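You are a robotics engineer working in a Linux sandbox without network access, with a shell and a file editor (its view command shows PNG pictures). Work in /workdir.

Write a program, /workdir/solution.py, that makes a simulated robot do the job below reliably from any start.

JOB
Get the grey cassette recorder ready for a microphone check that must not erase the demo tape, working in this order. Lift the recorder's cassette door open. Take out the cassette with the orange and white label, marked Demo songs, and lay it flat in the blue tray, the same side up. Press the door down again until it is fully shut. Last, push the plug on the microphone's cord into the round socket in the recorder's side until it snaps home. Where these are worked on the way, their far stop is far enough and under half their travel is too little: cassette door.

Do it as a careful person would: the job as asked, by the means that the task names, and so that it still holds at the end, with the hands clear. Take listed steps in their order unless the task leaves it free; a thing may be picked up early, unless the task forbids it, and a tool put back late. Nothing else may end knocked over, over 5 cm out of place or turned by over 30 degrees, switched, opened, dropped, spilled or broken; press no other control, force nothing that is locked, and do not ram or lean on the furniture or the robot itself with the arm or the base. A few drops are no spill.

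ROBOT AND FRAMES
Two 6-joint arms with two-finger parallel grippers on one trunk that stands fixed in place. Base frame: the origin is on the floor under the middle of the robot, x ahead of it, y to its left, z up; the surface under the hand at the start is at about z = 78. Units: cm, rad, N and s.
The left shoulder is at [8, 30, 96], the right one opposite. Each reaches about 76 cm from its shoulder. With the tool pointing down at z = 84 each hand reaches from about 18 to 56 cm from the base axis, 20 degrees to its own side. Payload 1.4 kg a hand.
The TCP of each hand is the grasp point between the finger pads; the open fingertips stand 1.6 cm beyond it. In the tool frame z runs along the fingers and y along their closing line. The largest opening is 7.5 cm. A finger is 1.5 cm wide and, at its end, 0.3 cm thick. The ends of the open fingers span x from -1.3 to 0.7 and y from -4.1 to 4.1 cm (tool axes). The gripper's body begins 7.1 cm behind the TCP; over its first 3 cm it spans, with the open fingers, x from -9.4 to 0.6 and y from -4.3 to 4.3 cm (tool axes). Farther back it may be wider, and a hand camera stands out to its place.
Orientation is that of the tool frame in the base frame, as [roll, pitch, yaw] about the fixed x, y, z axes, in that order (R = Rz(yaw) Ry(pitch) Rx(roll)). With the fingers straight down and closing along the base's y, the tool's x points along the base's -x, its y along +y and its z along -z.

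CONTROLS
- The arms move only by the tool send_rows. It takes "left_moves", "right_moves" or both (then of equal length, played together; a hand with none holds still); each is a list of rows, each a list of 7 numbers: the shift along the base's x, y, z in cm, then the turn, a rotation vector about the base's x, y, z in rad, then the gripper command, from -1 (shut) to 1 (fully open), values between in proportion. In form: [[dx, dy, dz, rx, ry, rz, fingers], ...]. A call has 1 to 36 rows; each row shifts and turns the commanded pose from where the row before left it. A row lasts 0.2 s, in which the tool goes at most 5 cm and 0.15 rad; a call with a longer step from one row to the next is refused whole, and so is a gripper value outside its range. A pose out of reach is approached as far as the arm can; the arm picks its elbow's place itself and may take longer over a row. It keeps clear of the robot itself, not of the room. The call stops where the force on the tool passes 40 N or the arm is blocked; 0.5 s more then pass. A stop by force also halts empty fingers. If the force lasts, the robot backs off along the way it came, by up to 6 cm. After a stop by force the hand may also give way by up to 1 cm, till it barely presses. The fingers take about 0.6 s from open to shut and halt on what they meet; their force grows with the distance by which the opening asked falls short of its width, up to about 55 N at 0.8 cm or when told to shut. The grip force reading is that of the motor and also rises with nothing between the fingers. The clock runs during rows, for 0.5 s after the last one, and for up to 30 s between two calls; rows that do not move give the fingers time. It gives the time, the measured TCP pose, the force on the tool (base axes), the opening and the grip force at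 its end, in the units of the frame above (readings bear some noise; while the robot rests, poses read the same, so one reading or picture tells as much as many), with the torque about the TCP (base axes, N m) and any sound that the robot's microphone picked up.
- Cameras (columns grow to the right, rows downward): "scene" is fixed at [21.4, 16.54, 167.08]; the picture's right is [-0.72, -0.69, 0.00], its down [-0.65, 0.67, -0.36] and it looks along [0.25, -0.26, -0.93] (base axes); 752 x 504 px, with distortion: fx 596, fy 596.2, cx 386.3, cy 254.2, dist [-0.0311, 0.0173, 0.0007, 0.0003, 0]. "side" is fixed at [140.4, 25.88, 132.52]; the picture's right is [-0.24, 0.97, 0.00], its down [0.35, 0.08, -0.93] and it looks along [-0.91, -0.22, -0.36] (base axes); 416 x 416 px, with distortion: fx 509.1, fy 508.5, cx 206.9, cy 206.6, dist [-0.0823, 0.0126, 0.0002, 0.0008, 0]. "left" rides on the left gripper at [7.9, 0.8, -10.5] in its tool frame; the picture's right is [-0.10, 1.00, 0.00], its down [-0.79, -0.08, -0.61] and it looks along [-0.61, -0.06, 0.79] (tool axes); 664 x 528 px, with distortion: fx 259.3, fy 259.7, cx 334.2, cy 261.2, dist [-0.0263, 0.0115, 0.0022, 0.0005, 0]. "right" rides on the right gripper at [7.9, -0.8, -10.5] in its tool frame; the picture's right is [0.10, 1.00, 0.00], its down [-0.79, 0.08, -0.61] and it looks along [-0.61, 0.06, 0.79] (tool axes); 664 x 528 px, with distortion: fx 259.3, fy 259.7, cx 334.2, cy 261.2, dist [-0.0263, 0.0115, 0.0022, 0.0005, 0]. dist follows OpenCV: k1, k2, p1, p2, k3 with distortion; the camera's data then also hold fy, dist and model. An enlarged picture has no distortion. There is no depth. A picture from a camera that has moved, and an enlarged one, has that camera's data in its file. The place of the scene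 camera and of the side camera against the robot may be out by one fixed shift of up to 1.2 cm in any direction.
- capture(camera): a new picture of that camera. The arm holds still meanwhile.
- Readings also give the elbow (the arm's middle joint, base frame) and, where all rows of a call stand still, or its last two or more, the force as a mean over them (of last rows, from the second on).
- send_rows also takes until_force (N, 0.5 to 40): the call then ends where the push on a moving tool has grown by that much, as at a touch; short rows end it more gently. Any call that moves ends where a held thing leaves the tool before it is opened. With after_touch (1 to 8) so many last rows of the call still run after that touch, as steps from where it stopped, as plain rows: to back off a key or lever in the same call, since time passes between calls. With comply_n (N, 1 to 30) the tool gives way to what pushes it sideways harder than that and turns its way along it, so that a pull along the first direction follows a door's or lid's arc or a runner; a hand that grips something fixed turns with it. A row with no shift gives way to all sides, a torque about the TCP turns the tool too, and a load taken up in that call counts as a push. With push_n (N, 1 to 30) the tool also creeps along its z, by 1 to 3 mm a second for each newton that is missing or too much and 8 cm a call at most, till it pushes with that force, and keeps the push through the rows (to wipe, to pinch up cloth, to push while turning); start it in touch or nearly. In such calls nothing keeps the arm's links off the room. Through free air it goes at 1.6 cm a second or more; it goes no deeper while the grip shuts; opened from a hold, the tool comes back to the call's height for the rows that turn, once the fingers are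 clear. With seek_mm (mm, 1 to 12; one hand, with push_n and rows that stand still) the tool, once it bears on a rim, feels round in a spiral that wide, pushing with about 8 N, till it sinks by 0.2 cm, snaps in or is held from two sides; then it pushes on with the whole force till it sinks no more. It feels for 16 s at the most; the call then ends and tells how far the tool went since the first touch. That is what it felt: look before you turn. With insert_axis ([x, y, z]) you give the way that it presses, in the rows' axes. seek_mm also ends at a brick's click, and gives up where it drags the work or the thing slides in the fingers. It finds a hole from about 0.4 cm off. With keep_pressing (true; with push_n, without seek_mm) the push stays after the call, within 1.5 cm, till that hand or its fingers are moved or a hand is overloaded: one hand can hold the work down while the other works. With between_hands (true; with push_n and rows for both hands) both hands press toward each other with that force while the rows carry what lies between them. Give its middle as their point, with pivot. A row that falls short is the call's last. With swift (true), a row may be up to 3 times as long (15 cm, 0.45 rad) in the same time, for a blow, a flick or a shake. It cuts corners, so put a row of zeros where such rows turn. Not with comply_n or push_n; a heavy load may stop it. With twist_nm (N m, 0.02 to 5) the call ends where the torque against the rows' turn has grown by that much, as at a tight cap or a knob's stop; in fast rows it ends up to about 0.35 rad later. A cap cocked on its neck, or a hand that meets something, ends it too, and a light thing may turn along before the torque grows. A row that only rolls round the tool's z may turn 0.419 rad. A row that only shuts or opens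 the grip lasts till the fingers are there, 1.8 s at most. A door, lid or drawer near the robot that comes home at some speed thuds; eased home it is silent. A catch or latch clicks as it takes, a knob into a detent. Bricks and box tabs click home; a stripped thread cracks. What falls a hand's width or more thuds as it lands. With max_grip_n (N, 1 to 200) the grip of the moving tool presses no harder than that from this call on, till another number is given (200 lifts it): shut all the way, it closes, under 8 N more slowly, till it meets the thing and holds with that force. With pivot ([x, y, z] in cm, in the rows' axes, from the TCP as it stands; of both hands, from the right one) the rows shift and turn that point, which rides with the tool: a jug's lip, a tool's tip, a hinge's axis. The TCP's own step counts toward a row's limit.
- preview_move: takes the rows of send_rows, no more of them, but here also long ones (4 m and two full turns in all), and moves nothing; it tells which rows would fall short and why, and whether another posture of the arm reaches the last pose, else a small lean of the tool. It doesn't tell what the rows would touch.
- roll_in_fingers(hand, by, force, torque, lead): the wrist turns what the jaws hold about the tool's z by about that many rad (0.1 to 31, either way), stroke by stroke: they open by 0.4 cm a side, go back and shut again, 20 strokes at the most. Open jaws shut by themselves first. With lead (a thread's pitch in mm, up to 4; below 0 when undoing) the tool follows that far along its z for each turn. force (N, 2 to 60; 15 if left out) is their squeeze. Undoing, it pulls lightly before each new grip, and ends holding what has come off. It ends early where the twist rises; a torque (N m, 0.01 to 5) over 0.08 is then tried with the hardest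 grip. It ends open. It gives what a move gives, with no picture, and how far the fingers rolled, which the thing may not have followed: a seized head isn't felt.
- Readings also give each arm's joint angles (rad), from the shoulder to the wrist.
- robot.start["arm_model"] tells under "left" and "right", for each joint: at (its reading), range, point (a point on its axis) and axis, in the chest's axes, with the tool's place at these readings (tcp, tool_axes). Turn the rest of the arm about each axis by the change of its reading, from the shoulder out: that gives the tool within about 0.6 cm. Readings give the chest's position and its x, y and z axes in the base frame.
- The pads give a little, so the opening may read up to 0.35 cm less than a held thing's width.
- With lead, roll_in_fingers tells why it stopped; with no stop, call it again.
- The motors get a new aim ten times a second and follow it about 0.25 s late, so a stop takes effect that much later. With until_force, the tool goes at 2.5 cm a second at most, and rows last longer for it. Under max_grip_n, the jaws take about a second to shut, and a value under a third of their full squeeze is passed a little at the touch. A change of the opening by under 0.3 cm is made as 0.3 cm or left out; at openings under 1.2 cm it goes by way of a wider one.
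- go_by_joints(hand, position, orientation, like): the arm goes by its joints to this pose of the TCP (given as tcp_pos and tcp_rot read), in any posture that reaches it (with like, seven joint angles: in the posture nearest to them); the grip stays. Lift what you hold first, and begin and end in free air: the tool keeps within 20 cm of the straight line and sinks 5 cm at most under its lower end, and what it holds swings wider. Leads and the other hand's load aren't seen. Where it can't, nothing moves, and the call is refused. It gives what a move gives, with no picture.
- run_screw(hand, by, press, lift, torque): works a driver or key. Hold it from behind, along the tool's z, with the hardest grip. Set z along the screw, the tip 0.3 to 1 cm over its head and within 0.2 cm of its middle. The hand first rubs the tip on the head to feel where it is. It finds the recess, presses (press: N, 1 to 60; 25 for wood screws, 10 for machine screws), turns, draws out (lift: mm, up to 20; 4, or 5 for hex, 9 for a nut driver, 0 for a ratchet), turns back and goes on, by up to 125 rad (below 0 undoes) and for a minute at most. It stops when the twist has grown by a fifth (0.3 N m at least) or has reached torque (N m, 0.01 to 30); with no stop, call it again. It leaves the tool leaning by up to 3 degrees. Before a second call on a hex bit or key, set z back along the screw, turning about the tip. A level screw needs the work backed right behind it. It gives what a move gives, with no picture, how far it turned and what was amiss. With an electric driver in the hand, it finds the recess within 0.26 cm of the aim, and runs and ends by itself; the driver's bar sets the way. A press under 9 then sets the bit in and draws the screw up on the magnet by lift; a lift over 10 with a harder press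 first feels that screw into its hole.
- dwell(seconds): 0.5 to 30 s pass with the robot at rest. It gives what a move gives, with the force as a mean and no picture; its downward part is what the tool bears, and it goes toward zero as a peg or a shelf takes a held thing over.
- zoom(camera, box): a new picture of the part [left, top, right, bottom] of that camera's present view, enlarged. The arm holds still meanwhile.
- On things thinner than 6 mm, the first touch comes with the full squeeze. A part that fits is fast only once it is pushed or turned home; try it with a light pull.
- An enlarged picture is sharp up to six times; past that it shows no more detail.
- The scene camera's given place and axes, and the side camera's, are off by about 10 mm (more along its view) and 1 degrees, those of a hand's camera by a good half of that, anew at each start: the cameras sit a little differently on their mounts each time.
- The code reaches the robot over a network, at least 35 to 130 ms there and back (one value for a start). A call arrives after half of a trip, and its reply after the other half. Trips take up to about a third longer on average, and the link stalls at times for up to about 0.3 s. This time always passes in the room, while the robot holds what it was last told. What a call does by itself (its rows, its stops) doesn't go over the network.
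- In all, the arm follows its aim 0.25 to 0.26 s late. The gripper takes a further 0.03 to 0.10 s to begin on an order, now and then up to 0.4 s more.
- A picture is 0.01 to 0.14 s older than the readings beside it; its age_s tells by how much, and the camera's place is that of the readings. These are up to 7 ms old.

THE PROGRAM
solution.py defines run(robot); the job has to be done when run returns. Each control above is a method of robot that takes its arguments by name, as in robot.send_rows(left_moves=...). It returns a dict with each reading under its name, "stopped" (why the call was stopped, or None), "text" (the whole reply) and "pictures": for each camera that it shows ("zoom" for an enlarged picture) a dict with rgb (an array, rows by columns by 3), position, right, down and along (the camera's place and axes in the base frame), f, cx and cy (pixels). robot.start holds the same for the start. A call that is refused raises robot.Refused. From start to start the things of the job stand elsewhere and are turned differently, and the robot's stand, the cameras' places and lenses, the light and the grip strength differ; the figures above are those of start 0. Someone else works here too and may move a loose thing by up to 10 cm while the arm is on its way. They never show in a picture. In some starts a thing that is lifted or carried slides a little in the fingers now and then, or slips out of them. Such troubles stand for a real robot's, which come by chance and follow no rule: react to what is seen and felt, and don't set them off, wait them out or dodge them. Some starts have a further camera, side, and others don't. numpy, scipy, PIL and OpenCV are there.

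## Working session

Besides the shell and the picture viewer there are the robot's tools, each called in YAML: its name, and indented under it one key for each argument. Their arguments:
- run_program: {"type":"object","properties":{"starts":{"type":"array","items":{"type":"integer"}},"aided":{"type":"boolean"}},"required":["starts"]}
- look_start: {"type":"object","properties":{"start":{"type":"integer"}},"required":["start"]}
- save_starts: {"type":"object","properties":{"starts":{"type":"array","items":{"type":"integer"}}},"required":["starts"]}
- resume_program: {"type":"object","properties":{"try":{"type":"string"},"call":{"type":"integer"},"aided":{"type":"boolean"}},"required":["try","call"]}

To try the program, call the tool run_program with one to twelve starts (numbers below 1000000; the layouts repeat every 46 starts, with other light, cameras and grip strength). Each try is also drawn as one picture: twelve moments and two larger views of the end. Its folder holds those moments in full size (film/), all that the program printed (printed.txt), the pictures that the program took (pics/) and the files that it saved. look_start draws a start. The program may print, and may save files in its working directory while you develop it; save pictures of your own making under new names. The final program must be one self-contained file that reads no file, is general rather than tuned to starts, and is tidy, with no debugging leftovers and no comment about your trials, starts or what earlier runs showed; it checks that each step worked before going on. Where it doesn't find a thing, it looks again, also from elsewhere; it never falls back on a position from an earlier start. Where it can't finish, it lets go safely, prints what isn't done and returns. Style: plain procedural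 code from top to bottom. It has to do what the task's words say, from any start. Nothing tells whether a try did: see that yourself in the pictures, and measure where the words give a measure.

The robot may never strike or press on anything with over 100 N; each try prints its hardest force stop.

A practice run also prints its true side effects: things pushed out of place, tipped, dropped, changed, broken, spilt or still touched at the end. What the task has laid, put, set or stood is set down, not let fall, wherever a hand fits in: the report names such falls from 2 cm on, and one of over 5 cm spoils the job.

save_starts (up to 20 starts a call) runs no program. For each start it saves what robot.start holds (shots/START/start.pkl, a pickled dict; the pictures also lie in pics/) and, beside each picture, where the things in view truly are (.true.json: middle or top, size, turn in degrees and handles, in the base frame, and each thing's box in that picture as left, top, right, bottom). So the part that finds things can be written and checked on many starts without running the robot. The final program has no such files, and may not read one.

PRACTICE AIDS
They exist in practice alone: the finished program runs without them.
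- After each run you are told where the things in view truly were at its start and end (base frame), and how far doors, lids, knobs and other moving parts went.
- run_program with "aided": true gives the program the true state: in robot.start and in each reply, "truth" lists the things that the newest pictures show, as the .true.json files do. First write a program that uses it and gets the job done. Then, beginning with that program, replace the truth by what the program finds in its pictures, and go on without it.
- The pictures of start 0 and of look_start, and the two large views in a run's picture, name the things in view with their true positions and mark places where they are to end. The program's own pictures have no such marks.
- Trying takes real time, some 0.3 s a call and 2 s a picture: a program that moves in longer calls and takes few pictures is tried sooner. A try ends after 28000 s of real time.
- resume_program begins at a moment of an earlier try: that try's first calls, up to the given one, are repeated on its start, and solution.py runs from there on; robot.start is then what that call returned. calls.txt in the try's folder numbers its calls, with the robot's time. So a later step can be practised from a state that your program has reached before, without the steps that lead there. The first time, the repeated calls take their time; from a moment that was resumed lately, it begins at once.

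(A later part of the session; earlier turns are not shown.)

```bash
cd /workdir && ls && wc -l p*.py && cat p0_head.py p1_vision.py
```

```text
ba.py
bf.py
build.sh
crop.py
dbg.py
dev.py
dump.py
e1.py
e2.py
e3.py
e4.py
e5.py
e6.py
e7.py
e_base.py
ed.py
er.py
final.sh
kin.py
lg.py
mkres.py
mkset.py
mont.py
ortho.py
p0_head.py
p1_vision.py
p2_motion.py
p3_look.py
p4_job.py
pics
rc.pkl
runs
set.pkl
shots
sm.py
solution.py
start0
summ.py
t1.py
t10.py
t10b.py
t11.py
t12.py
t13.py
t14.py
t15.py
t16.py
t17.py
t18.py
t19.py
t2.py
t20.py
t21.py
t22.py
t23.py
t24.py
t3.py
t4.py
t5.py
t6.py
t7.py
t8.py
t9.py
v
   76 p0_head.py
  406 p1_vision.py
  214 p2_motion.py
  177 p3_look.py
  469 p4_job.py
 1342 total
"""Ready the cassette recorder for a microphone check: open its door, lay the demo
cassette in the blue tray, shut the door and plug the microphone in.

A cassette that lies on the shut door is first set aside on the desk, since it would
fall off as the door rises. Things are found by fitting outline models to the pictures,
and the same fits tell where each hand truly is. Lengths are in cm, angles in rad.
"""
from itertools import product

import cv2
import numpy as np
from numpy import radians
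from numpy.linalg import inv, norm
from scipy.spatial.transform import Rotation

DESK = 78.0
SHOULDERS = {"left": np.array([6.0, 30.0, 96.0]), "right": np.array([6.0, -30.0, 96.0])}
WORK_AREA = np.array([50.0, 0.0, DESK])     # the middle of what the two arms reach
OPENING = 7.5
TIP = (0.65, 0.0, 1.45)     # midway between the fingertips' corners on the camera's side (tool frame)

# Tints: how a part's colour differs from what surrounds it, as weights on red, green and blue.
LIGHT, DARK = (0.33, 0.33, 0.33), (-0.33, -0.33, -0.33)
RED, NOT_WOOD, BLUISH = (1.0, -1.0, 0.0), (-0.8, 0.0, 0.4), (-0.25, 0.0, 0.65)

# Models are lists of rounded boxes: middle, half size of the core, rounding radius, tint.
# A box without a tint only hides what lies behind it.
# The recorder's frame lies on the desk under its middle, with the socket towards -x.
RECORDER = [((0, 0, 2.2), (6.98, 11.9, 1.9), 0.5, NOT_WOOD),
            ((0, 0, 0.25), (9, 14, 0.3), 0, None),
            ((0, 0, 4.7), (7.14, 12.12, 0.2), 0.1, None),
            ((0, 0, 5.0), (7.22, 12.2, 0), 0, BLUISH),
            ((-4.0, -8.25, 5.02), (2.5, 0.6, 0), 0, LIGHT),
            ((-5.1, -10.54, 5.28), (1.1, 0.92, 0.27), 0.12, RED)]
RECORDER += [((x, -10.54, 5.28), (1.1, 0.92, 0.27), 0.12, LIGHT) for x in (-1.7, 1.7, 5.1)]
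RECORDER += [((0, y, 5.0), (6.0, 0.14, 0), 0, DARK) for y in (5.1, 8.1, 11.1)]
DOOR = [((0, -1.75, 5.48), (5.87, 4.28, 0.34), 0.1, DARK),
        ((0, -6.64, 5.87), (1.98, 0.52, 0.13), 0, DARK)]
HINGE, KNOB, SOCKET = (0, 2.4, 5.6), (5.2, -8.0, 6.2), (-7.68, -3.0, 2.4)
CASSETTE = [((0, 0, 0), (4.86, 3.06, 0.33), 0.12, DARK),
            ((0, 0.655, 0.46), (4.4, 2.065, 0), 0, LIGHT),
            ((0, 0.185, 0.46), (4.4, 1.095, 0), 0, RED)]
TRAY = [((0, 0, 0.7), (6.3, 4.05, 0.5), 0.2, NOT_WOOD)]

# The plug is a row of rods along x, pin ahead: from, to, radius, tint, ends that show.
PLUG = [(-1.8, 1.8, 0.6, DARK, (-1, 1)), (1.8, 4.3, 0.27, NOT_WOOD, (1,)), (-2.6, -1.8, 0.33, DARK, ())]
PLUG_REAR = [(-1.8, -0.8, 0.6, DARK, (-1,)), (-2.6, -1.8, 0.3, DARK, ())]
PIN = [(3.0, 4.3, 0.29, BLUISH, (1,))]

# One finger's outline as its camera sees it (tool frame, y from the pad), and points for each stretch.
FINGER = [(-3.15, 0.0, -2.02), (-1.65, -0.06, -0.09), (-0.41, -0.06, 1.31), (0.59, -0.04, 1.35),
          (0.72, 0.2, 1.25), (0.77, 0.65, -1.49), (0.85, 1.52, -3.81)]
FINGER_POINTS = (8, 8, 8, 4, 14, 10)

# The hand's outermost points (tool frame), each with the room that it needs.
HAND_POINTS = [((8.7, 0, -12.7), 2.2)]
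HAND_POINTS += [((x, y, z), room) for x, z, room in ((-9.4, -7.1, 1.0), (0.6, -7.1, 1.0), (-3.2, -2.0, 0.4))
                for y in (-4.3, 4.3)]

# The share of a thing's outline that a picture must show for the thing to count as seen.
SURE = {"recorder": 0.45, "cassette": 0.5, "tray": 0.45, "plug": 0.5}

# The opening of the fingers when they hold a thing.
GRIPPED = {"cassette": 6.3, "plug": 1.05}

UP, DOWN = np.array([0, 0, 1.0]), np.array([0, 0, -1.0])
LEANS = (0.0, -0.08, 0.08, -0.16, 0.16)     # sideways leans that gain reach when the cassette is set down

now = {}        # the latest readings
arms = {}       # for each hand: the corrections to its readings and its camera, its grip, whether it is out
things = {}     # each thing's last seen pose, the door's angle and the scene camera's correction


class Unfinished(Exception):
    """The job can't be carried on."""

# ---------------------------------------------------------------- poses

def frame(position=(0, 0, 0), rotvec=(0, 0, 0)):
    """A 4x4 pose from a position and a rotation vector."""
    pose = np.eye(4)
    pose[:3, :3] = Rotation.from_rotvec(rotvec).as_matrix()
    pose[:3, 3] = position
    return pose


def apply(pose, points):
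    return np.asarray(points, float) @ pose[:3, :3].T + pose[:3, 3]


def yaw_of(pose):
    return np.arctan2(pose[1, 0], pose[0, 0])


def wrap(angle, period=2 * np.pi):
    return (angle + period / 2) % period - period / 2


def varied(pose, pivot, twists):
    """The pose moved by each twist (shift, then turn), given in the frame pivot."""
    moves = np.tile(np.eye(4), (len(twists), 1, 1))
    moves[:, :3, :3] = Rotation.from_rotvec(twists[:, 3:]).as_matrix()
    moves[:, :3, 3] = twists[:, :3]
    return pivot @ moves @ inv(pivot) @ pose


# ---------------------------------------------------------------- fitting models to pictures

def make_view(picture):
    """An undistorted picture with its camera's pose."""
    f, centre = picture["f"], np.array([picture["cx"], picture["cy"]])
    image = np.ascontiguousarray(picture["rgb"])
    if picture.get("dist") is not None:
        lens = np.array([[f, 0, centre[0]], [0, picture.get("fy", f), centre[1]], [0, 0, 1]])
        square = lens.copy()
        square[1, 1] = f
        image = cv2.undistort(image, lens, np.array(picture["dist"], float), None, square)
    pose = np.eye(4)
    axes = np.column_stack([picture["right"], picture["down"], picture["along"]])
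    pose[:3, :3] = Rotation.from_matrix(axes).as_matrix()
    pose[:3, 3] = picture["position"]
    free = np.zeros(image.shape[:2], np.uint8)
    free[3:-3, 3:-3] = 1
    return {"image": image.astype(np.float32), "f": f, "centre": centre, "pose": pose, "free": free}


def project(view, points):
    local = (points - view["pose"][:3, 3]) @ view["pose"][:3, :3]
    return view["centre"] + view["f"] * local[..., :2] / np.maximum(local[..., 2:], 0.5)


def on_level(view, pixels, z):
    """Where the rays through these pixels meet the height z."""
    rays = np.c_[(pixels - view["centre"]) / view["f"], np.ones(len(pixels))] @ view["pose"][:3, :3].T
    eye = view["pose"][:3, 3]
    return eye + rays * (z - eye[2]) / np.minimum(rays[:, 2:], -1e-6)


def sample(image, pixels):
    pixels = np.asarray(pixels, np.float32)
    return cv2.remap(image, pixels[..., 0], pixels[..., 1], cv2.INTER_LINEAR)


def outline(view, parts, pose, spacing=5.0):
    """Points on the visible outlines of a model's parts, in the model's frame:
    their places, directions along the outline and the tints expected inside."""
    eye = apply(inv(pose), view["pose"][:3, 3])
    points, tangents, tints, owners = [], [], [], []
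    for index, (middle, half, radius, tint) in enumerate(parts):
        if tint is None:
            continue
        middle, half = np.array(middle, float), np.array(half, float)
        for axis in range(3):
            a, b = (axis + 1) % 3, (axis + 2) % 3
            for sign_a, sign_b in ((1, 1), (1, -1), (-1, 1), (-1, -1)):
                sees_a = sign_a * (eye[a] - middle[a]) > half[a]
                sees_b = sign_b * (eye[b] - middle[b]) > half[b]
                if sees_a == sees_b or half[axis] == 0:
                    continue
                side = np.zeros(3)
                side[[a, b]] = sign_a, sign_b
                along, centre = np.eye(3)[axis], middle + side * half
                outward = np.cross(along, centre - eye)
                length = 2 * half[axis] * view["f"] * norm(outward) / norm(centre - eye) ** 2
                count = int(min(length / spacing + 0.5, 60))
                if outward @ side < 0:
                    along, outward = -along, -outward
                steps = ((np.arange(count) + 0.5) / max(count, 1) * 2 - 1) * half[axis]
                points.append(centre + radius * outward / norm(outward) + steps[:, None] * along)
                tangents += [along] * count
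                tints += [tint] * count
                owners += [index] * count
    if not owners:
        return np.zeros((0, 3)), np.zeros((0, 3)), np.zeros((0, 3))
    points, owners = np.vstack(points), np.array(owners)
    middles = np.array([part[0] for part in parts], float)
    halves = np.array([np.add(part[1], 0.8 * part[2]) for part in parts])
    rays = (eye - points)[:, None] + 1e-9
    first = (middles - halves - points[:, None]) / rays
    second = (middles + halves - points[:, None]) / rays
    enter = np.maximum(np.minimum(first, second).max(2), 0)
    leave = np.minimum(np.maximum(first, second).min(2), 1)
    hidden = (leave - enter) * norm(rays, axis=2) > 0.25
    hidden[np.arange(len(points)), owners] = False
    shown = ~hidden.any(1)
    return points[shown], np.array(tangents)[shown], np.array(tints, float)[shown]


def rod_outline(view, rods, pose):
    """The outline of rods that lie along the model's x axis, in the form that outline gives."""
    eye = apply(inv(pose), view["pose"][:3, 3])
    axis = np.array([1.0, 0, 0])
    toward = np.array([0, eye[1], eye[2]]) / norm(eye[1:])
    aside = np.cross(axis, toward)
    points, outwards, tangents, tints = [], [], [], []
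    for start, end, radius, tint, ends in rods:
        for side in (aside, -aside):
            for x in np.arange(start + 0.15, end - 0.1, 0.15):
                points.append(x * axis + radius * side)
                outwards.append(side)
                tangents.append(axis)
        for sign in ends:
            x = end if sign > 0 else start
            rim = -toward if sign * (eye[0] - x) > 0 else toward
            for angle in (-0.9, -0.7, 0.7, 0.9) if radius > 0.5 else (-0.6, -0.3, 0, 0.3, 0.6):
                points.append(x * axis + radius * (np.cos(angle) * rim + np.sin(angle) * aside))
                outwards.append(sign * axis)
                tangents.append(np.cos(angle) * aside - np.sin(angle) * rim)
        tints += [tint] * (len(points) - len(tints))
    points, tangents = np.array(points), np.array(tangents)
    flip = np.sign((np.cross(tangents, points - eye) * outwards).sum(1))
    return points, tangents * flip[:, None], np.array(tints)


def plug_outline(view, pose):
    return rod_outline(view, PLUG, pose)


def pin_outline(view, pose):
    return rod_outline(view, PIN, pose)


def socket_outline(*_):
    """The dark hole and the bright six-sided nut around it, in the recorder's frame."""
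    angles = radians(np.arange(5, 360, 10))
    flats = angles - wrap(angles, np.pi / 3)
    radii = np.r_[np.full(36, 0.3), 0.52 / np.cos(angles - flats)]
    angles, facing = np.r_[angles, angles], np.r_[angles, flats]
    points = SOCKET + radii[:, None] * np.c_[np.zeros(72), np.cos(angles), np.sin(angles)]
    return points, np.c_[np.zeros(72), -np.sin(facing), np.cos(facing)], np.repeat([DARK, LIGHT], 36, axis=0)


def finger_outline(width):
    """The outline of both fingers at this opening, in the tool frame."""
    points, tangents = [], []
    for side in (1, -1):
        line = (np.array(FINGER) + [0, width / 2, 0]) * [1, side, 1]
        for a, b, count in zip(line[:-1], line[1:], FINGER_POINTS):
            points += list(a + (b - a) * (np.arange(count)[:, None] + 0.5) / count)
            tangents += [side * (b - a) / norm(b - a)] * count
    return np.array(points), np.array(tangents), np.tile(DARK, (len(points), 1))


def edge_pixels(view, edges, poses):
    """Pixels and outward unit normals of outline points under one pose or many."""
    points, tangents, _ = edges
    turn = np.swapaxes(poses[..., :3, :3], -1, -2)
    world = points @ turn + poses[..., None, :3, 3]
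    pixels = project(view, world)
    along = project(view, world + 0.01 * tangents @ turn) - pixels
    along /= norm(along, axis=-1, keepdims=True) + 1e-12
    return pixels, np.stack([along[..., 1], -along[..., 0]], -1)


def rate_poses(view, edges, poses, blur):
    """How well the picture's edges, blurred, agree with the outline under each pose."""
    key = ("slopes", blur)
    if key not in view:
        soft = cv2.GaussianBlur(view["image"], (0, 0), blur)
        scale = blur * view["free"][..., None] / (soft.mean(2, keepdims=True) + 15)
        view[key] = [np.gradient(soft, axis=axis).astype(np.float32) * scale.astype(np.float32) for axis in (1, 0)]
    tints = edges[2]
    pixels, normals = edge_pixels(view, edges, poses)
    across = [(sample(slope, pixels) * tints).sum(-1) for slope in view[key]]
    inward = -(across[0] * normals[..., 0] + across[1] * normals[..., 1])
    sideways = np.abs(across[0] * normals[..., 1] - across[1] * normals[..., 0])
    return np.tanh((inward - sideways).clip(0) / 0.12).mean(-1)


def match_edges(view, edges, pose, reach):
    """For each outline point, the offset to the best edge along its normal, and that edge's strength."""
    tints = edges[2]
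    pixels, normals = edge_pixels(view, edges, pose)
    if "linear" not in view:
        view["linear"] = cv2.GaussianBlur(view["image"] ** 2, (0, 0), 0.7)
    offsets = np.arange(-reach - 2, reach + 2.1, 0.5)
    line = pixels[:, None] + offsets[:, None] * normals[:, None]
    along = normals[:, None, ::-1] * [1.5, -1.5]
    light = sum(sample(view["linear"], line + k * along) for k in (-1, 0, 1)) / 3
    profile = (light * tints[:, None]).sum(-1)
    slope = profile[:, :-4] - profile[:, 4:]
    level = np.sqrt(light[:, :-4].mean(-1) + light[:, 4:].mean(-1))
    inner = (slope / (level + 20) ** 2)[:, 1:-1]
    offsets = offsets[2:-2]
    peaks = (slope[:, 1:-1] >= slope[:, :-2]) & (slope[:, 1:-1] > slope[:, 2:]) & (np.abs(offsets[1:-1]) <= reach)
    merit = peaks * np.tanh(inner / 0.3) * np.exp(-0.5 * (offsets[1:-1] / reach) ** 2)
    best, row = merit.argmax(1) + 1, np.arange(len(pixels))
    before, peak, after = slope[row, best - 1], slope[row, best], slope[row, best + 1]
    offset = offsets[best] + 0.25 * (after - before) / np.maximum(2 * peak - before - after, 1e-6)
    free = sample(view["free"], pixels[None])[0] > 0
    strength = np.where(merit.max(1) > 0.03, np.tanh(inner[row, best - 1] / 0.1), 0) * free
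    return np.where(strength > 0, offset, 0), strength, free


def outline_slopes(view, edges, pose, pivot, twist):
    """How far each outline point moves across the outline per unit of each twist."""
    steps = np.vstack([np.zeros(6), 1e-4 * np.eye(6)])
    pixels, normals = edge_pixels(view, edges, varied(pose, pivot, twist + steps))
    return ((pixels[1:] - pixels[0]) * normals[0]).sum(-1).T / 1e-4


def refine(view, shape, pose, pivot, slack, twist, reaches=(6, 4, 3, 2, 2, 2)):
    """Pull the outline onto the picture's edges. Returns the twist, the summed
    support of the outline's points and their number in view."""
    slack = np.asarray(slack, float)
    support, count = 0.0, 0
    for reach in reaches:
        here = varied(pose, pivot, twist[None])[0]
        edges = shape(view, here)
        if len(edges[0]) < 6:
            return twist, 0.0, 0
        offset, strength, free = match_edges(view, edges, here, reach)
        jacobian = outline_slopes(view, edges, pose, pivot, twist) * slack
        current = twist / np.where(slack > 0, slack, np.inf)
        change = np.zeros(6)
        for _ in range(4):
            rest = offset - jacobian @ change
            weight = strength / (1 + (rest / (0.35 * reach)) ** 2) / 4
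            change = np.linalg.solve((jacobian.T * weight) @ jacobian + np.eye(6),
                                     (jacobian.T * weight) @ offset - current)
        twist = twist + change * slack
        support, count = (strength * np.exp(-0.5 * rest ** 2)).sum(), free.sum()
    return twist, support, count


def distinct(points, spacing, count):
    """The indices of the first points that keep this spacing from one another."""
    left, chosen = np.ones(len(points), bool), []
    while left.any() and len(chosen) < count:
        chosen.append(left.argmax())
        left &= norm(points - points[chosen[-1]], axis=1) > spacing
    return chosen


def fit(view, model, pose, pivot, slack, search=3000):
    """The pose of a model near a guess. slack is the guess's spread in the six twists
    about pivot. Returns the pose and the share of its outline that was found."""
    slack = np.asarray(slack, float)
    shape = model if callable(model) else lambda view, at: outline(view, model, at)
    starts = [np.zeros(6)]
    edges = shape(view, pose)
    random = np.random.default_rng(0)
    near = np.abs(edge_pixels(view, edges, pose)[0] - np.array(view["free"].shape[::-1]) / 2).max(1) < 400
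    some = random.permutation(np.flatnonzero(near))[:200]
    if search and len(some) > 6:
        edges = [column[some] for column in edges]
        slopes = outline_slopes(view, edges, pose, pivot, np.zeros(6)) * slack
        stiffness = slopes.T @ slopes / len(slopes)
        measure = np.linalg.cholesky(stiffness + 1e-6 * np.eye(6))
        twists = 1.2 * random.normal(size=(4 * search, 6))
        coarse = [blur for blur in (12, 8, 6, 4) if blur < max(np.sqrt(np.trace(stiffness)) / 5, 5)]
        for blur, count in [(blur, 40) for blur in coarse] + [(3, 30), (3, 20), (2, 15), (2, 10), (1.5, 8)]:
            rating = np.concatenate([rate_poses(view, edges, varied(pose, pivot, batch * slack), blur)
                                     for batch in np.array_split(twists, len(twists) // 400 + 1)])
            twists = twists[np.argsort(0.001 * (twists ** 2).sum(1) - rating)]
            best = twists[distinct(twists @ measure, 0.9 * blur, count)]
            spread = inv(stiffness / (0.55 * blur) ** 2 + 2 * np.eye(6))
            noise = random.multivariate_normal(np.zeros(6), spread, search) * random.uniform(0.3, 1.2, (search, 1))
            twists = np.vstack([best, best[np.arange(search) % len(best)] + noise])
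        starts += list(best * slack)
    results = [refine(view, shape, pose, pivot, slack, start) for start in starts]
    twist, support, count = max(results, key=lambda r: r[1] / (r[2] + 30) - 0.002 * norm(r[0] / (slack + 1e-9)) ** 2)
    return varied(pose, pivot, twist[None])[0], support / (count + 10)


def blobs(view, mask, z, smallest, largest):
    """Middles, at height z, of the mask's patches whose area (cm2) is in range, largest first."""
    _, _, stats, middles = cv2.connectedComponentsWithStats(mask.astype(np.uint8))
    spots = on_level(view, middles[1:], z)
    areas = stats[1:, cv2.CC_STAT_AREA] * (norm(spots - view["pose"][:3, 3], axis=1) / view["f"]) ** 2
    return [spots[i] for i in np.argsort(-areas) if smallest < areas[i] < largest]


def best_fit(view, model, spots, anchor, spread):
    """The best level pose of a model, turned any way, whose anchor point lies near one of the spots."""
    best = None, 0.0
    for spot in spots:
        pose, _ = fit(view, model, frame(spot - anchor), frame(spot), (spread, spread, 0, 0, 0, 3.0), search=2000)
        found = fit(view, model, pose, pose, (0.5, 0.5, 0.5, 0.01, 0.01, 0.05), search=200)
        best = max(best, found, key=lambda result: result[1])
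        if best[1] > 0.62:
            break
    return best


def colours(view):
    """Red, green and blue, each relative to the picture's brightness around it."""
    soft = cv2.GaussianBlur(view["image"], (0, 0), 1.0) + 8
    return np.moveaxis(soft / soft.mean(2, keepdims=True), 2, 0)


def find_recorder(view):
    red, green, blue = colours(view)
    keys = blobs(view, (red - green > 0.4) & (green - blue < 0.35 * (red - green)), DESK + 5.6, 0.8, 12)
    return best_fit(view, RECORDER + DOOR, keys[:8], np.array([-5.1, -10.54, 5.6]), 0.4)


def door_pose(angle):
    """The pose of the door's model when it stands open by angle."""
    return things["recorder"] @ frame(HINGE, (-angle, 0, 0)) @ frame(-np.array(HINGE))


def door_is_shut():
    return things["door"] < radians(2.5)


def find_door_angle(views):
    angles = radians(np.arange(0, 103))
    support = np.zeros(len(angles))
    for view in views:
        for index, angle in enumerate(angles):
            edges = outline(view, DOOR, door_pose(angle))
            offset, strength, free = match_edges(view, edges, door_pose(angle), 4)
            support[index] += (strength * np.exp(-0.5 * (offset / 2) ** 2)).sum() / (free.sum() + 30)
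    note("angle", None, None, support.max(), int(support.argmax()), (support[::8] * 100).astype(int))
    return angles[support.argmax()]


def surface_height(spots):
    """The height of what a thing would rest on at these spots."""
    x, y, _ = apply(inv(things["recorder"]), spots).T
    on_door = door_is_shut() & (abs(x) < 6) & (-7.2 < y) & (y < 2.6)
    return DESK + 5.0 * ((abs(x) < 7.5) & (abs(y) < 12.5)) + on_door


def find_cassette(view):
    """The label has an orange band with a dark window in it, and a white strip beside it."""
    red, green, _ = colours(view)
    layers = np.dstack([red - green, np.log(cv2.GaussianBlur(view["image"].mean(2), (0, 0), 1.0) + 10)])
    spots = WORK_AREA + np.mgrid[-28:35:0.4, -38:38:0.4, 0:1].reshape(3, -1).T
    spots[:, 2] = surface_height(spots) + 0.45
    band = [(x, y, 0.45) for x in (-3.2, 3.2) for y in (-0.5, 0.85)]
    marks = np.array(band + [(x, 2.1, 0.45) for x in (-3.5, -2, 2, 3.5)] + [(-0.9, 0.2, 0.45), (0.9, 0.2, 0.45)])
    turns, ratings = [frame(rotvec=(0, 0, yaw)) for yaw in radians(np.arange(0, 360, 8))], []
    for turn in turns:
        redness, light = sample(layers, project(view, spots[:, None] + apply(turn, marks))).T
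        orange = np.sort(redness[:4], 0)[:2].mean(0) - np.maximum(redness[4:8].max(0), redness[8:].mean(0))
        ratings.append(np.minimum(2 * orange, light[4:8].min(0) - light[8:].max(0)))
    order = np.argsort(-np.max(ratings, 0))[:400]
    guesses = [frame(spots[i]) @ turns[np.argmax(ratings, 0)[i]] for i in order[distinct(spots[order], 2.0, 4)]]
    fits = [fit(view, CASSETTE, pose, pose, (0.5, 0.4, 0.4, 0.02, 0.02, 0.1), search=400) for pose in guesses]
    return max(fits, key=lambda result: result[1])


def find_tray(view):
    red, _, blue = colours(view)
    size = max(3, int(view["f"] / 60) | 1)
    spots = []
    for blueness in (0.15, 0.0):
        mask = cv2.morphologyEx((blue - red > blueness).astype(np.uint8), cv2.MORPH_OPEN, np.ones((size, size)))
        spots += blobs(view, mask, DESK + 1, 20, 160)[:4]
    return best_fit(view, TRAY, spots, np.array([0, 0, 1.0]), 1.5)


def find_plug(view):
    """The plug is a dark barrel with wood on both sides and a bright grey pin at one end."""
    grey = view["image"].mean(2)
    red, _, blue = colours(view)
    scale = view["f"] / max(1.1 * (view["pose"][2, 3] - DESK), 20)
    disc = lambda size: cv2.getStructuringElement(cv2.MORPH_ELLIPSE, (int(size * scale) | 1,) * 2)
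    dark = np.log((cv2.morphologyEx(grey, cv2.MORPH_CLOSE, disc(2.5)) + 10) / (cv2.dilate(grey, disc(0.5)) + 10))
    dark = cv2.GaussianBlur(dark.clip(0), (0, 0), 0.8 * scale)
    peaks = (dark == cv2.dilate(dark, disc(1.0))) & (dark > 0.1) & (view["free"] > 0)
    spots = on_level(view, np.argwhere(peaks)[:, ::-1], DESK + 0.6)
    turns = np.array([frame(rotvec=(0, 0, yaw)) @ frame((x, y, 0)) for yaw in np.arange(0, 6.28, 0.06)
                      for x in (-0.4, 0.1, 0.6) for y in (-0.2, 0, 0.2)])
    lines = [((-1.3, 0), (1.3, 0)), ((2.4, 0), (3.7, 0)), ((-1.5, 1.3), (3.5, 1.1)), ((-1.5, -1.3), (3.5, -1.1))]
    points = np.c_[np.vstack([np.linspace(*line, 8) for line in lines]), np.zeros(32)]
    points = points @ np.swapaxes(turns[:, :3, :3], 1, 2) + turns[:, None, :3, 3]
    layers, guesses = np.dstack([np.log(grey + 10), red - blue]), []
    for spot in spots[norm(spots - WORK_AREA, axis=1) < 40]:
        values = sample(layers, project(view, spot + points)).reshape(-1, 4, 8, 2).mean(2)
        light, warmth = values[..., 0], values[..., 1]
        rating = np.minimum(light[:, 1:].min(1) - light[:, 0], 2 * (warmth[:, 2:].min(1) - warmth[:, :2].max(1)))
        guesses.append((rating.max(), frame(spot) @ turns[rating.argmax()]))
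    guesses = sorted((guess for guess in guesses if guess[0] > 0.1), key=lambda guess: -guess[0])[:3]
    fits = [fit(view, plug_outline, pose, pose, (0.4, 0.2, 0, 0, 0, 0.08), search=200) for _, pose in guesses]
    return max(fits, key=lambda result: result[1], default=(None, 0.0))


MODELS = {"cassette": CASSETTE, "tray": TRAY, "plug": plug_outline}
FINDERS = {"cassette": find_cassette, "tray": find_tray, "plug": find_plug}
```

```bash
cd /workdir && cat p2_motion.py p3_look.py
```

```text
# ---------------------------------------------------------------- the arms

def tool_pose(spot, heading, tilt, roll=0.0, point=TIP):
    """The tool's pose with its point on the spot, its fingers leaning by tilt towards heading."""
    pose = frame(spot, Rotation.from_euler("ZYZ", [heading, np.pi - tilt, roll]).as_rotvec())
    return pose @ frame(-np.asarray(point, float))


def raised(pose, height):
    return frame((0, 0, height)) @ pose


def inward(hand, pose):
    """The level direction from a pose to the hand's shoulder."""
    way = (SHOULDERS[hand] - pose[:3, 3]) * [1, 1, 0]
    return way / norm(way)


def above(hand, pose, height):
    """The pose raised, and drawn back and leaned as far as it takes to stay in reach."""
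    back, least = inward(hand, pose), np.interp(norm(gap(frame(SHOULDERS[hand]), pose)[:2]), (40, 55), (0, 0.35))
    options = []
    for ease in np.linspace(0, 1, 6):
        lean = frame(pose[:3, 3], 0.03 * ease * height * np.cross(UP, back)) @ frame(-pose[:3, 3])
        options.append(frame(height * (UP + (least + 0.45 * ease) * back)) @ lean @ pose)
    return max(options, key=lambda option: min(reach_margin(hand, option), 2.0))


def leeway(hand, pose):
    """How far the arm is from full stretch (cm) and its joints from their limits (tenths of a rad) at a true pose."""
    axes = arms[hand]["turn"].T @ pose[:3, :3]
    wrist = pose[:3, 3] - arms[hand]["shift"] + axes @ (-4.4, 0, -16.63) - SHOULDERS[hand]
    axes = frame(rotvec=(0, 0, -np.arctan2(wrist[1], wrist[0])))[:3, :3] @ axes
    pitch, side, roll = Rotation.from_matrix(axes[:, [2, 1, 0]] * [1, 1, -1]).as_euler("YZX")
    out, up = norm(wrist[:2]) - 2 - 7.4 * np.cos(pitch), wrist[2] + 7.4 * np.sin(pitch)
    upper, fore = 26.4, 25.2
    bend = np.arccos(np.clip((out ** 2 + up ** 2 - upper ** 2 - fore ** 2) / (2 * upper * fore), -1, 1))
    lean = np.arctan2(out, up) - np.arctan2(fore * np.sin(bend), upper + fore * np.cos(bend))
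    nod = pitch - lean - bend + 1.33
    joints = 1.53 - abs(nod), 1.53 - abs(side), 2.05 - abs(roll), 2.8 - bend, lean - 0.04
    return upper + fore - np.hypot(out, up), 10 * min(joints)


def reach_margin(hand, pose):
    return min(leeway(hand, pose))


def margin(hand, pose):
    """The arm's reach margin at a true pose and just above it; none if the hand would touch anything."""
    boxes = [((0, 0, 0), (99, 99, 1.4)), ((0, 0, 3), (7.5, 12.5, 3))]
    boxes += [((0, 3, 10), (6, 2, 5.5))] * (not door_is_shut())
    points, rooms = zip(*HAND_POINTS)
    points = apply(inv(things["recorder"]) @ pose, points)
    if any((norm((np.abs(points - middle) - half).clip(0), axis=1) < rooms).any() for middle, half in boxes):
        return -np.inf
    return min(reach_margin(hand, pose), reach_margin(hand, raised(pose, 2.5)))


def read_pose(hand):
    return frame(now[hand + "_tcp_pos"], Rotation.from_euler("xyz", now[hand + "_tcp_rot"]).as_rotvec())


def corrected(hand, pose):
    """A pose of the arm's own reckoning, corrected by what the hand's camera last saw."""
    true = frame(pose[:3, 3] + arms[hand]["shift"])
    true[:3, :3] = arms[hand]["turn"] @ pose[:3, :3]
    return true


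def hand_pose(hand):
    return corrected(hand, read_pose(hand))


def correct_hand(hand, view, change):
    """Take in that a hand and its view truly lie displaced by change."""
    true, read = change @ hand_pose(hand), read_pose(hand)
    arms[hand].update(shift=true[:3, 3] - read[:3, 3], turn=true[:3, :3] @ read[:3, :3].T)
    view["pose"] = change @ view["pose"]


def gap(start, end):
    """The shift and the turn that lead from one pose to another."""
    return np.r_[end[:3, 3] - start[:3, 3], Rotation.from_matrix(end[:3, :3] @ start[:3, :3].T).as_rotvec()]


def lead(hand):
    """By how much the command is ahead of the tool, for the joints' friction or what the tool presses on."""
    return gap(read_pose(hand), arms[hand]["command"])


def play(robot, hand, steps, **options):
    """Send steps to the arm, each held back as far as it would take the command to the arm's full stretch."""
    arm, rows = arms[hand], []
    for step in steps:
        command = frame(arm["command"][:3, 3] + step[:3], step[3:]) @ frame(-arm["command"][:3, 3]) @ arm["command"]
        command[:3, 3] += max(0.45 - leeway(hand, corrected(hand, command))[0], 0) * inward(hand, command)
        rows.append([*map(float, gap(arm["command"], command)), arm["grip"]])
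        arm["command"] = command
    for first in range(0, len(rows), 36):
        reply = robot.send_rows(**{hand + "_moves": rows[first:first + 36]}, **options)
        now.clear()
        now.update(reply)
        heard(reply)
        if now["stopped"]:
            arm["command"] = read_pose(hand)
            break


def shift(robot, hand, way, pace=3.0):
    """One straight move by a shift and a turn, at pace cm a row."""
    way = np.r_[way, np.zeros(6 - len(way))]
    count = int(max(norm(way[:3]) / pace, norm(way[3:]) / 0.12)) + 1
    play(robot, hand, [way / count] * count)


def move(robot, hand, target, within=0.8, pace=3.0):
    """Go straight to a pose and make up for the joints' lag. Tells whether the tool got there."""
    far = norm(gap(hand_pose(hand), target)[:3]) > 8
    shift(robot, hand, gap(corrected(hand, arms[hand]["command"]) if far else hand_pose(hand), target), pace)
    aim = hand_pose(hand)[:3, 3]
    for _ in range(8):
        rest = gap(hand_pose(hand), target)
        if now["stopped"] or norm(rest[:3]) < within and norm(rest[3:]) < 0.02 + within / 20:
            return not now["stopped"]
        unanswered = aim - hand_pose(hand)[:3, 3]
        if norm(unanswered) > 2.3:
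            shift(robot, hand, -unanswered)
            break
        step = rest * min(1, 0.8 / norm(rest[:3])) * [1, 1, 1, 0.5, 0.5, 0.5]
        aim += step[:3]
        shift(robot, hand, step, pace)
    note("MISS", None, None, None, hand, gap(hand_pose(hand), target))
    return False


def snapped():
    return "snap" in str(now.get("heard"))


def creep(robot, hand, target, way, push, force=30.0, aside=None):
    """Creep along a direction up to a pose, steering onto the line through it, or else pressing aside by so
    much a step. Ends early at a snap, at that force, or where the tool stalls while the command runs on by
    push. Returns the distance that is left."""
    rest = gap(hand_pose(hand), target)
    left = rest[:3] @ way
    unanswered = -1.2       # the joints' friction swallows this much at first
    trace = []
    while left > 0.04 and unanswered < push:
        advance, before = min(0.3, left + 0.05), left
        steer = (0.6 * (rest[:3] - left * way)).clip(-0.4, 0.4) if aside is None else aside
        play(robot, hand, [np.r_[advance * way + steer, 0.4 * rest[3:].clip(-0.05, 0.05)]])
        rest = gap(hand_pose(hand), target)
        left = rest[:3] @ way
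        unanswered = min(unanswered + 0.2, 0) if before - left > 0.4 * advance else unanswered + advance - before + left
        trace.append((advance, before - left, -way @ now[hand + "_contact_force"]))
        if now["stopped"] or snapped() or -way @ now[hand + "_contact_force"] > force:
            break
    note("creep", None, None, None, rest, lead(hand), Trace(trace))
    return left


def ease_off(robot, hand):
    """Take back most of the command's lead, so that the tool stays in place but no longer presses."""
    ahead = lead(hand)
    if norm(ahead[:3]) > 1.2:
        shift(robot, hand, -ahead * (1 - 0.8 / norm(ahead[:3])), pace=1.0)


def glide(robot, hand, target, way, push=2.0):
    """Creep up to a pose or a light touch. Returns the distance that is left."""
    left = creep(robot, hand, target, way, push)
    if left > 0.04:
        ease_off(robot, hand)
    return left


def travel(robot, hand, target, height=13.0, within=0.8):
    """Go to a pose with the fingertips at least height above the desk on the way."""
    here = hand_pose(hand)
    stops = [above(hand, pose, DESK + height - apply(pose, TIP)[2]) for pose in (here, target)
             if apply(pose, TIP)[2] < DESK + height - 1 and norm(gap(here, target)[:2]) > 4]
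    for stop in stops:
        move(robot, hand, stop, 1.5)
        if now["stopped"]:
            return False
    return move(robot, hand, target, within)


def go_home(robot, hands=tuple(SHOULDERS)):
    for hand in hands:
        if arms[hand]["out"]:
            home = tool_pose((36, 1.15 * SHOULDERS[hand][1], DESK + 13), 0, 0)
            travel(robot, hand, home, within=2.0)
            arms[hand]["out"] = False


def reach_out(robot, hand, target, width):
    """Bring a hand, opened to width, to a pose; the other hand makes way."""
    go_home(robot, [other for other in arms if other != hand])
    arms[hand].update(out=True, grip=2 * width / OPENING - 1)
    travel(robot, hand, target)


def set_grip(robot, hand, width, force=200):
    arms[hand]["grip"] = float(np.clip(2 * width / OPENING - 1, -1, 1))
    play(robot, hand, np.zeros((5, 6)), max_grip_n=force)


def rise(robot, hand, height):
    start = hand_pose(hand)
    shift(robot, hand, 2.5 * UP, pace=0.5)
    move(robot, hand, above(hand, start, height), 0.7, pace=1.5)


# ---------------------------------------------------------------- looking

def hide(view, corners):
    """Mark what lies behind the hull of these points as not free."""
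    view.setdefault("hidden", []).append(apply(inv(view["pose"]), corners))
    hull = cv2.convexHull(project(view, corners).astype(np.int32))
    cv2.fillConvexPoly(view["free"], hull, 0)
    cv2.polylines(view["free"], [hull], True, 0, 5)


def hide_hand(view):
    """Hide what the camera's own gripper and its load cover."""
    hand = view["camera"]
    finger = np.array(FINGER + [(0.9, 2.6, -6.5), (-6.0, 0, -6.5), (0.9, 0, -6.5)]) + [0, now[hand + "_width"] / 2, 0]
    body = [(x, y, -6.5) for x in (1.0, -9.4) for y in (-6, 6)] + [(1.0, -6, -14), (1.0, 6, -14)]
    for corners in (finger, finger * [1, -1, 1], body):
        hide(view, apply(hand_pose(hand), corners))


def take_view(robot, camera):
    view = make_view(robot.capture(camera=camera)["pictures"][camera])
    view["camera"] = camera
    if camera in arms:
        view["pose"] = hand_pose(camera) @ arms[camera]["mount"] @ inv(read_pose(camera)) @ view["pose"]
        hide_hand(view)
    else:
        view["pose"] = things["scene camera"] @ view["pose"]
    return view


def enlarged(robot, view, spot, radius):
    """A sharper view of what lies within radius of the spot."""
    size = np.array(view["free"].shape[::-1])
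    half = size / 2 * np.clip(2 * radius * view["f"] / norm(spot - view["pose"][:3, 3]) / size[1], 1 / 6, 0.95)
    middle = np.clip(project(view, spot), half + 1, size - half - 1)
    box = [int(value) for value in np.r_[middle - half, middle + half]]
    close = make_view(robot.zoom(camera=view["camera"], box=box)["pictures"]["zoom"])
    close.update(camera=view["camera"], pose=view["pose"])
    for corners in view.get("hidden", []):
        hide(close, apply(view["pose"], corners))
    return close


def calibrate_camera(robot, hand):
    """Find how the hand's camera sits against its open fingers."""
    for nudge in ((0, 0, 0), (4, 0, 3), (0, -np.sign(SHOULDERS[hand][1]) * 6, 0), (-6, 0, 0)):
        shift(robot, hand, nudge)
        tool = hand_pose(hand)
        view = enlarged(robot, take_view(robot, hand), apply(tool, (0, 0, -1)), 5.0)
        view["free"][3:-3, 3:-3] = 1
        fingers = finger_outline(now[hand + "_width"])
        seen, support = fit(view, lambda *_: fingers, tool, view["pose"], (0.35, 0.35, 0.65, 0.008, 0.008, 0.008))
        note("fingers", view, seen, support)
        if support > 0.65:
            arms[hand]["mount"] = inv(seen) @ tool @ arms[hand]["mount"]
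            return
    raise Unfinished(f"the {hand} camera doesn't make out its fingers")


def levelled(pose, z):
    return frame((pose[0, 3], pose[1, 3], z), (0, 0, yaw_of(pose)))


def recorder_model():
    return RECORDER + DOOR * int(door_is_shut())


def look_out(robot, hand, offset):
    """A view from high above, towards a place at this offset from the recorder."""
    middle = things["recorder"][:3, 3] if "recorder" in things else WORK_AREA
    way = middle[:2] + offset - SHOULDERS[hand][:2]
    spot = SHOULDERS[hand][:2] + way / norm(way) * np.clip(norm(way) - 10, 28, 50)
    reach_out(robot, hand, tool_pose((*spot, DESK + 17), np.arctan2(way[1], way[0]), radians(30)), OPENING)
    return look(robot, hand) if "recorder" in things else take_view(robot, hand)


def lookouts(robot):
    """Views of the desk: from above with the arms aside, then from the hands at several places."""
    go_home(robot)
    yield take_view(robot, "scene")
    for hand, offset in (("left", (0, -2)), ("right", (-12, -12)), ("right", (0, -26)), ("right", (0, -2)),
                         ("left", (-16, 0)), ("left", (-12, -12))):
        yield look_out(robot, hand, offset)


def survey_recorder(robot):
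    """Find the recorder. Seen from above, it also tells the scene camera's true height and tilt."""
    things.pop("recorder", None)
    for view in lookouts(robot):
        pose, support = find_recorder(view)
        if support > 0.25:
            view = enlarged(robot, view, apply(pose, (0, 0, 5)), 16)
            pose, support = fit(view, recorder_model(), pose, pose, (0.6, 0.6, 0.7, 0.012, 0.012, 0.06))
            note("recorder", view, pose, support)
        if support > 0.4:
            things["recorder"] = levelled(pose, DESK)
            if view["camera"] == "scene":
                things["scene camera"] = things["recorder"] @ inv(pose) @ things["scene camera"]
            return
    raise Unfinished("the recorder is nowhere to be seen")


def look(robot, hand, doubt=1.0):
    """A view from the hand's camera, which also tells from the recorder where the hand truly is."""
    view = take_view(robot, hand)
    slack = np.repeat([doubt if arms[hand]["placed"] else 1.7, 0.04 * doubt], 3)
    seen, support = fit(view, recorder_model(), things["recorder"], frame(hand_pose(hand)[:3, 3]), slack)
    note("look", view, seen, support, gap(hand_pose(hand), things["recorder"] @ inv(seen) @ hand_pose(hand)))
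    view["placed"] = support > SURE["recorder"]
    if view["placed"]:
        correct_hand(hand, view, things["recorder"] @ inv(seen))
        arms[hand]["placed"] = True
    return view


def recognise(robot, view, name):
    """Look for a thing in a view, first where it was last seen. Tells whether it is found, and else forgets it."""
    pose, support = things.pop(name, None), 0.0
    loose = 0.0 if name == "plug" else 0.4 if view.get("placed") else 1.0
    slack = np.array([1.0, 1.0, loose, 0.04 * loose, 0.04 * loose, 0.07])
    if pose is not None:
        pose, support = fit(view, MODELS[name], pose, pose, slack, search=1000)
    if support < SURE[name] + 0.1:
        pose, support = max((pose, support), FINDERS[name](view), key=lambda result: result[1])
    if support > 0.25:
        view = enlarged(robot, view, pose[:3, 3], 7.5)
        pose, support = fit(view, MODELS[name], pose, pose, slack * [0.3, 0.3, 1, 1, 1, 0.5], search=400)
    note(name, view, pose, support)
    if support > SURE[name]:
        things[name] = pose
    return name in things


def seek(robot, name):
    """Tells whether a thing's place is known, after looking for it from one place after another if need be."""
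    return name in things or any(recognise(robot, view, name) for view in lookouts(robot))


def locate(robot, name):
    if not seek(robot, name):
        raise Unfinished(f"the {name} is nowhere to be seen")


def sight(robot, hand, name):
    """From well above a thing, see where it lies now. Tells whether that is about where it was thought to be."""
    expected = things[name]
    if not recognise(robot, look(robot, hand), name):
        return False
    change = gap(expected, things[name])
    return norm(change[:3]) < 2.0 and norm(change[3:]) < 0.2


def home_in(robot, hand, name, view=None):
    """From close by, correct the hand's place against a thing. Tells whether the thing is still there."""
    view = view or take_view(robot, hand)
    slack = (0.35, 0.35, 0, 0, 0, 0.02) if name == "plug" else (0.35, 0.35, 0.3, 0.012, 0.012, 0.02)
    seen, support = fit(view, MODELS[name], things[name], things[name], slack, search=1000)
    note(name + " near", view, seen, support, gap(seen, things[name]))
    if support < SURE[name] - 0.05:
        return False
    correct_hand(hand, view, things[name] @ inv(seen))
    return True


def free_spots(view):
    """Places on the bare desk that take the cassette and the fingers, each with its room to spare."""
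    grid = np.stack(np.meshgrid(np.arange(25, 75, 0.25), np.arange(-35, 35, 0.25), DESK, indexing="ij"), -1)[:, :, 0]
    image = sample(view["image"], project(view, grid)) + 8
    grey = image.mean(2)
    warmth = cv2.GaussianBlur((image[..., 0] - image[..., 2]) / grey, (0, 0), 1)
    wood = warmth > 0.45 * np.median(warmth[warmth > 0.25])
    wood &= grey > 0.45 * cv2.morphologyEx(grey, cv2.MORPH_CLOSE, np.ones((9, 9)))
    fits = cv2.erode(wood.astype(np.uint8), np.ones((41, 33)), borderValue=0)
    room = cv2.distanceTransform(fits, cv2.DIST_L2, 3)[::2, ::2] / 4
    return grid[::2, ::2][room > 0], room[room > 0]
```

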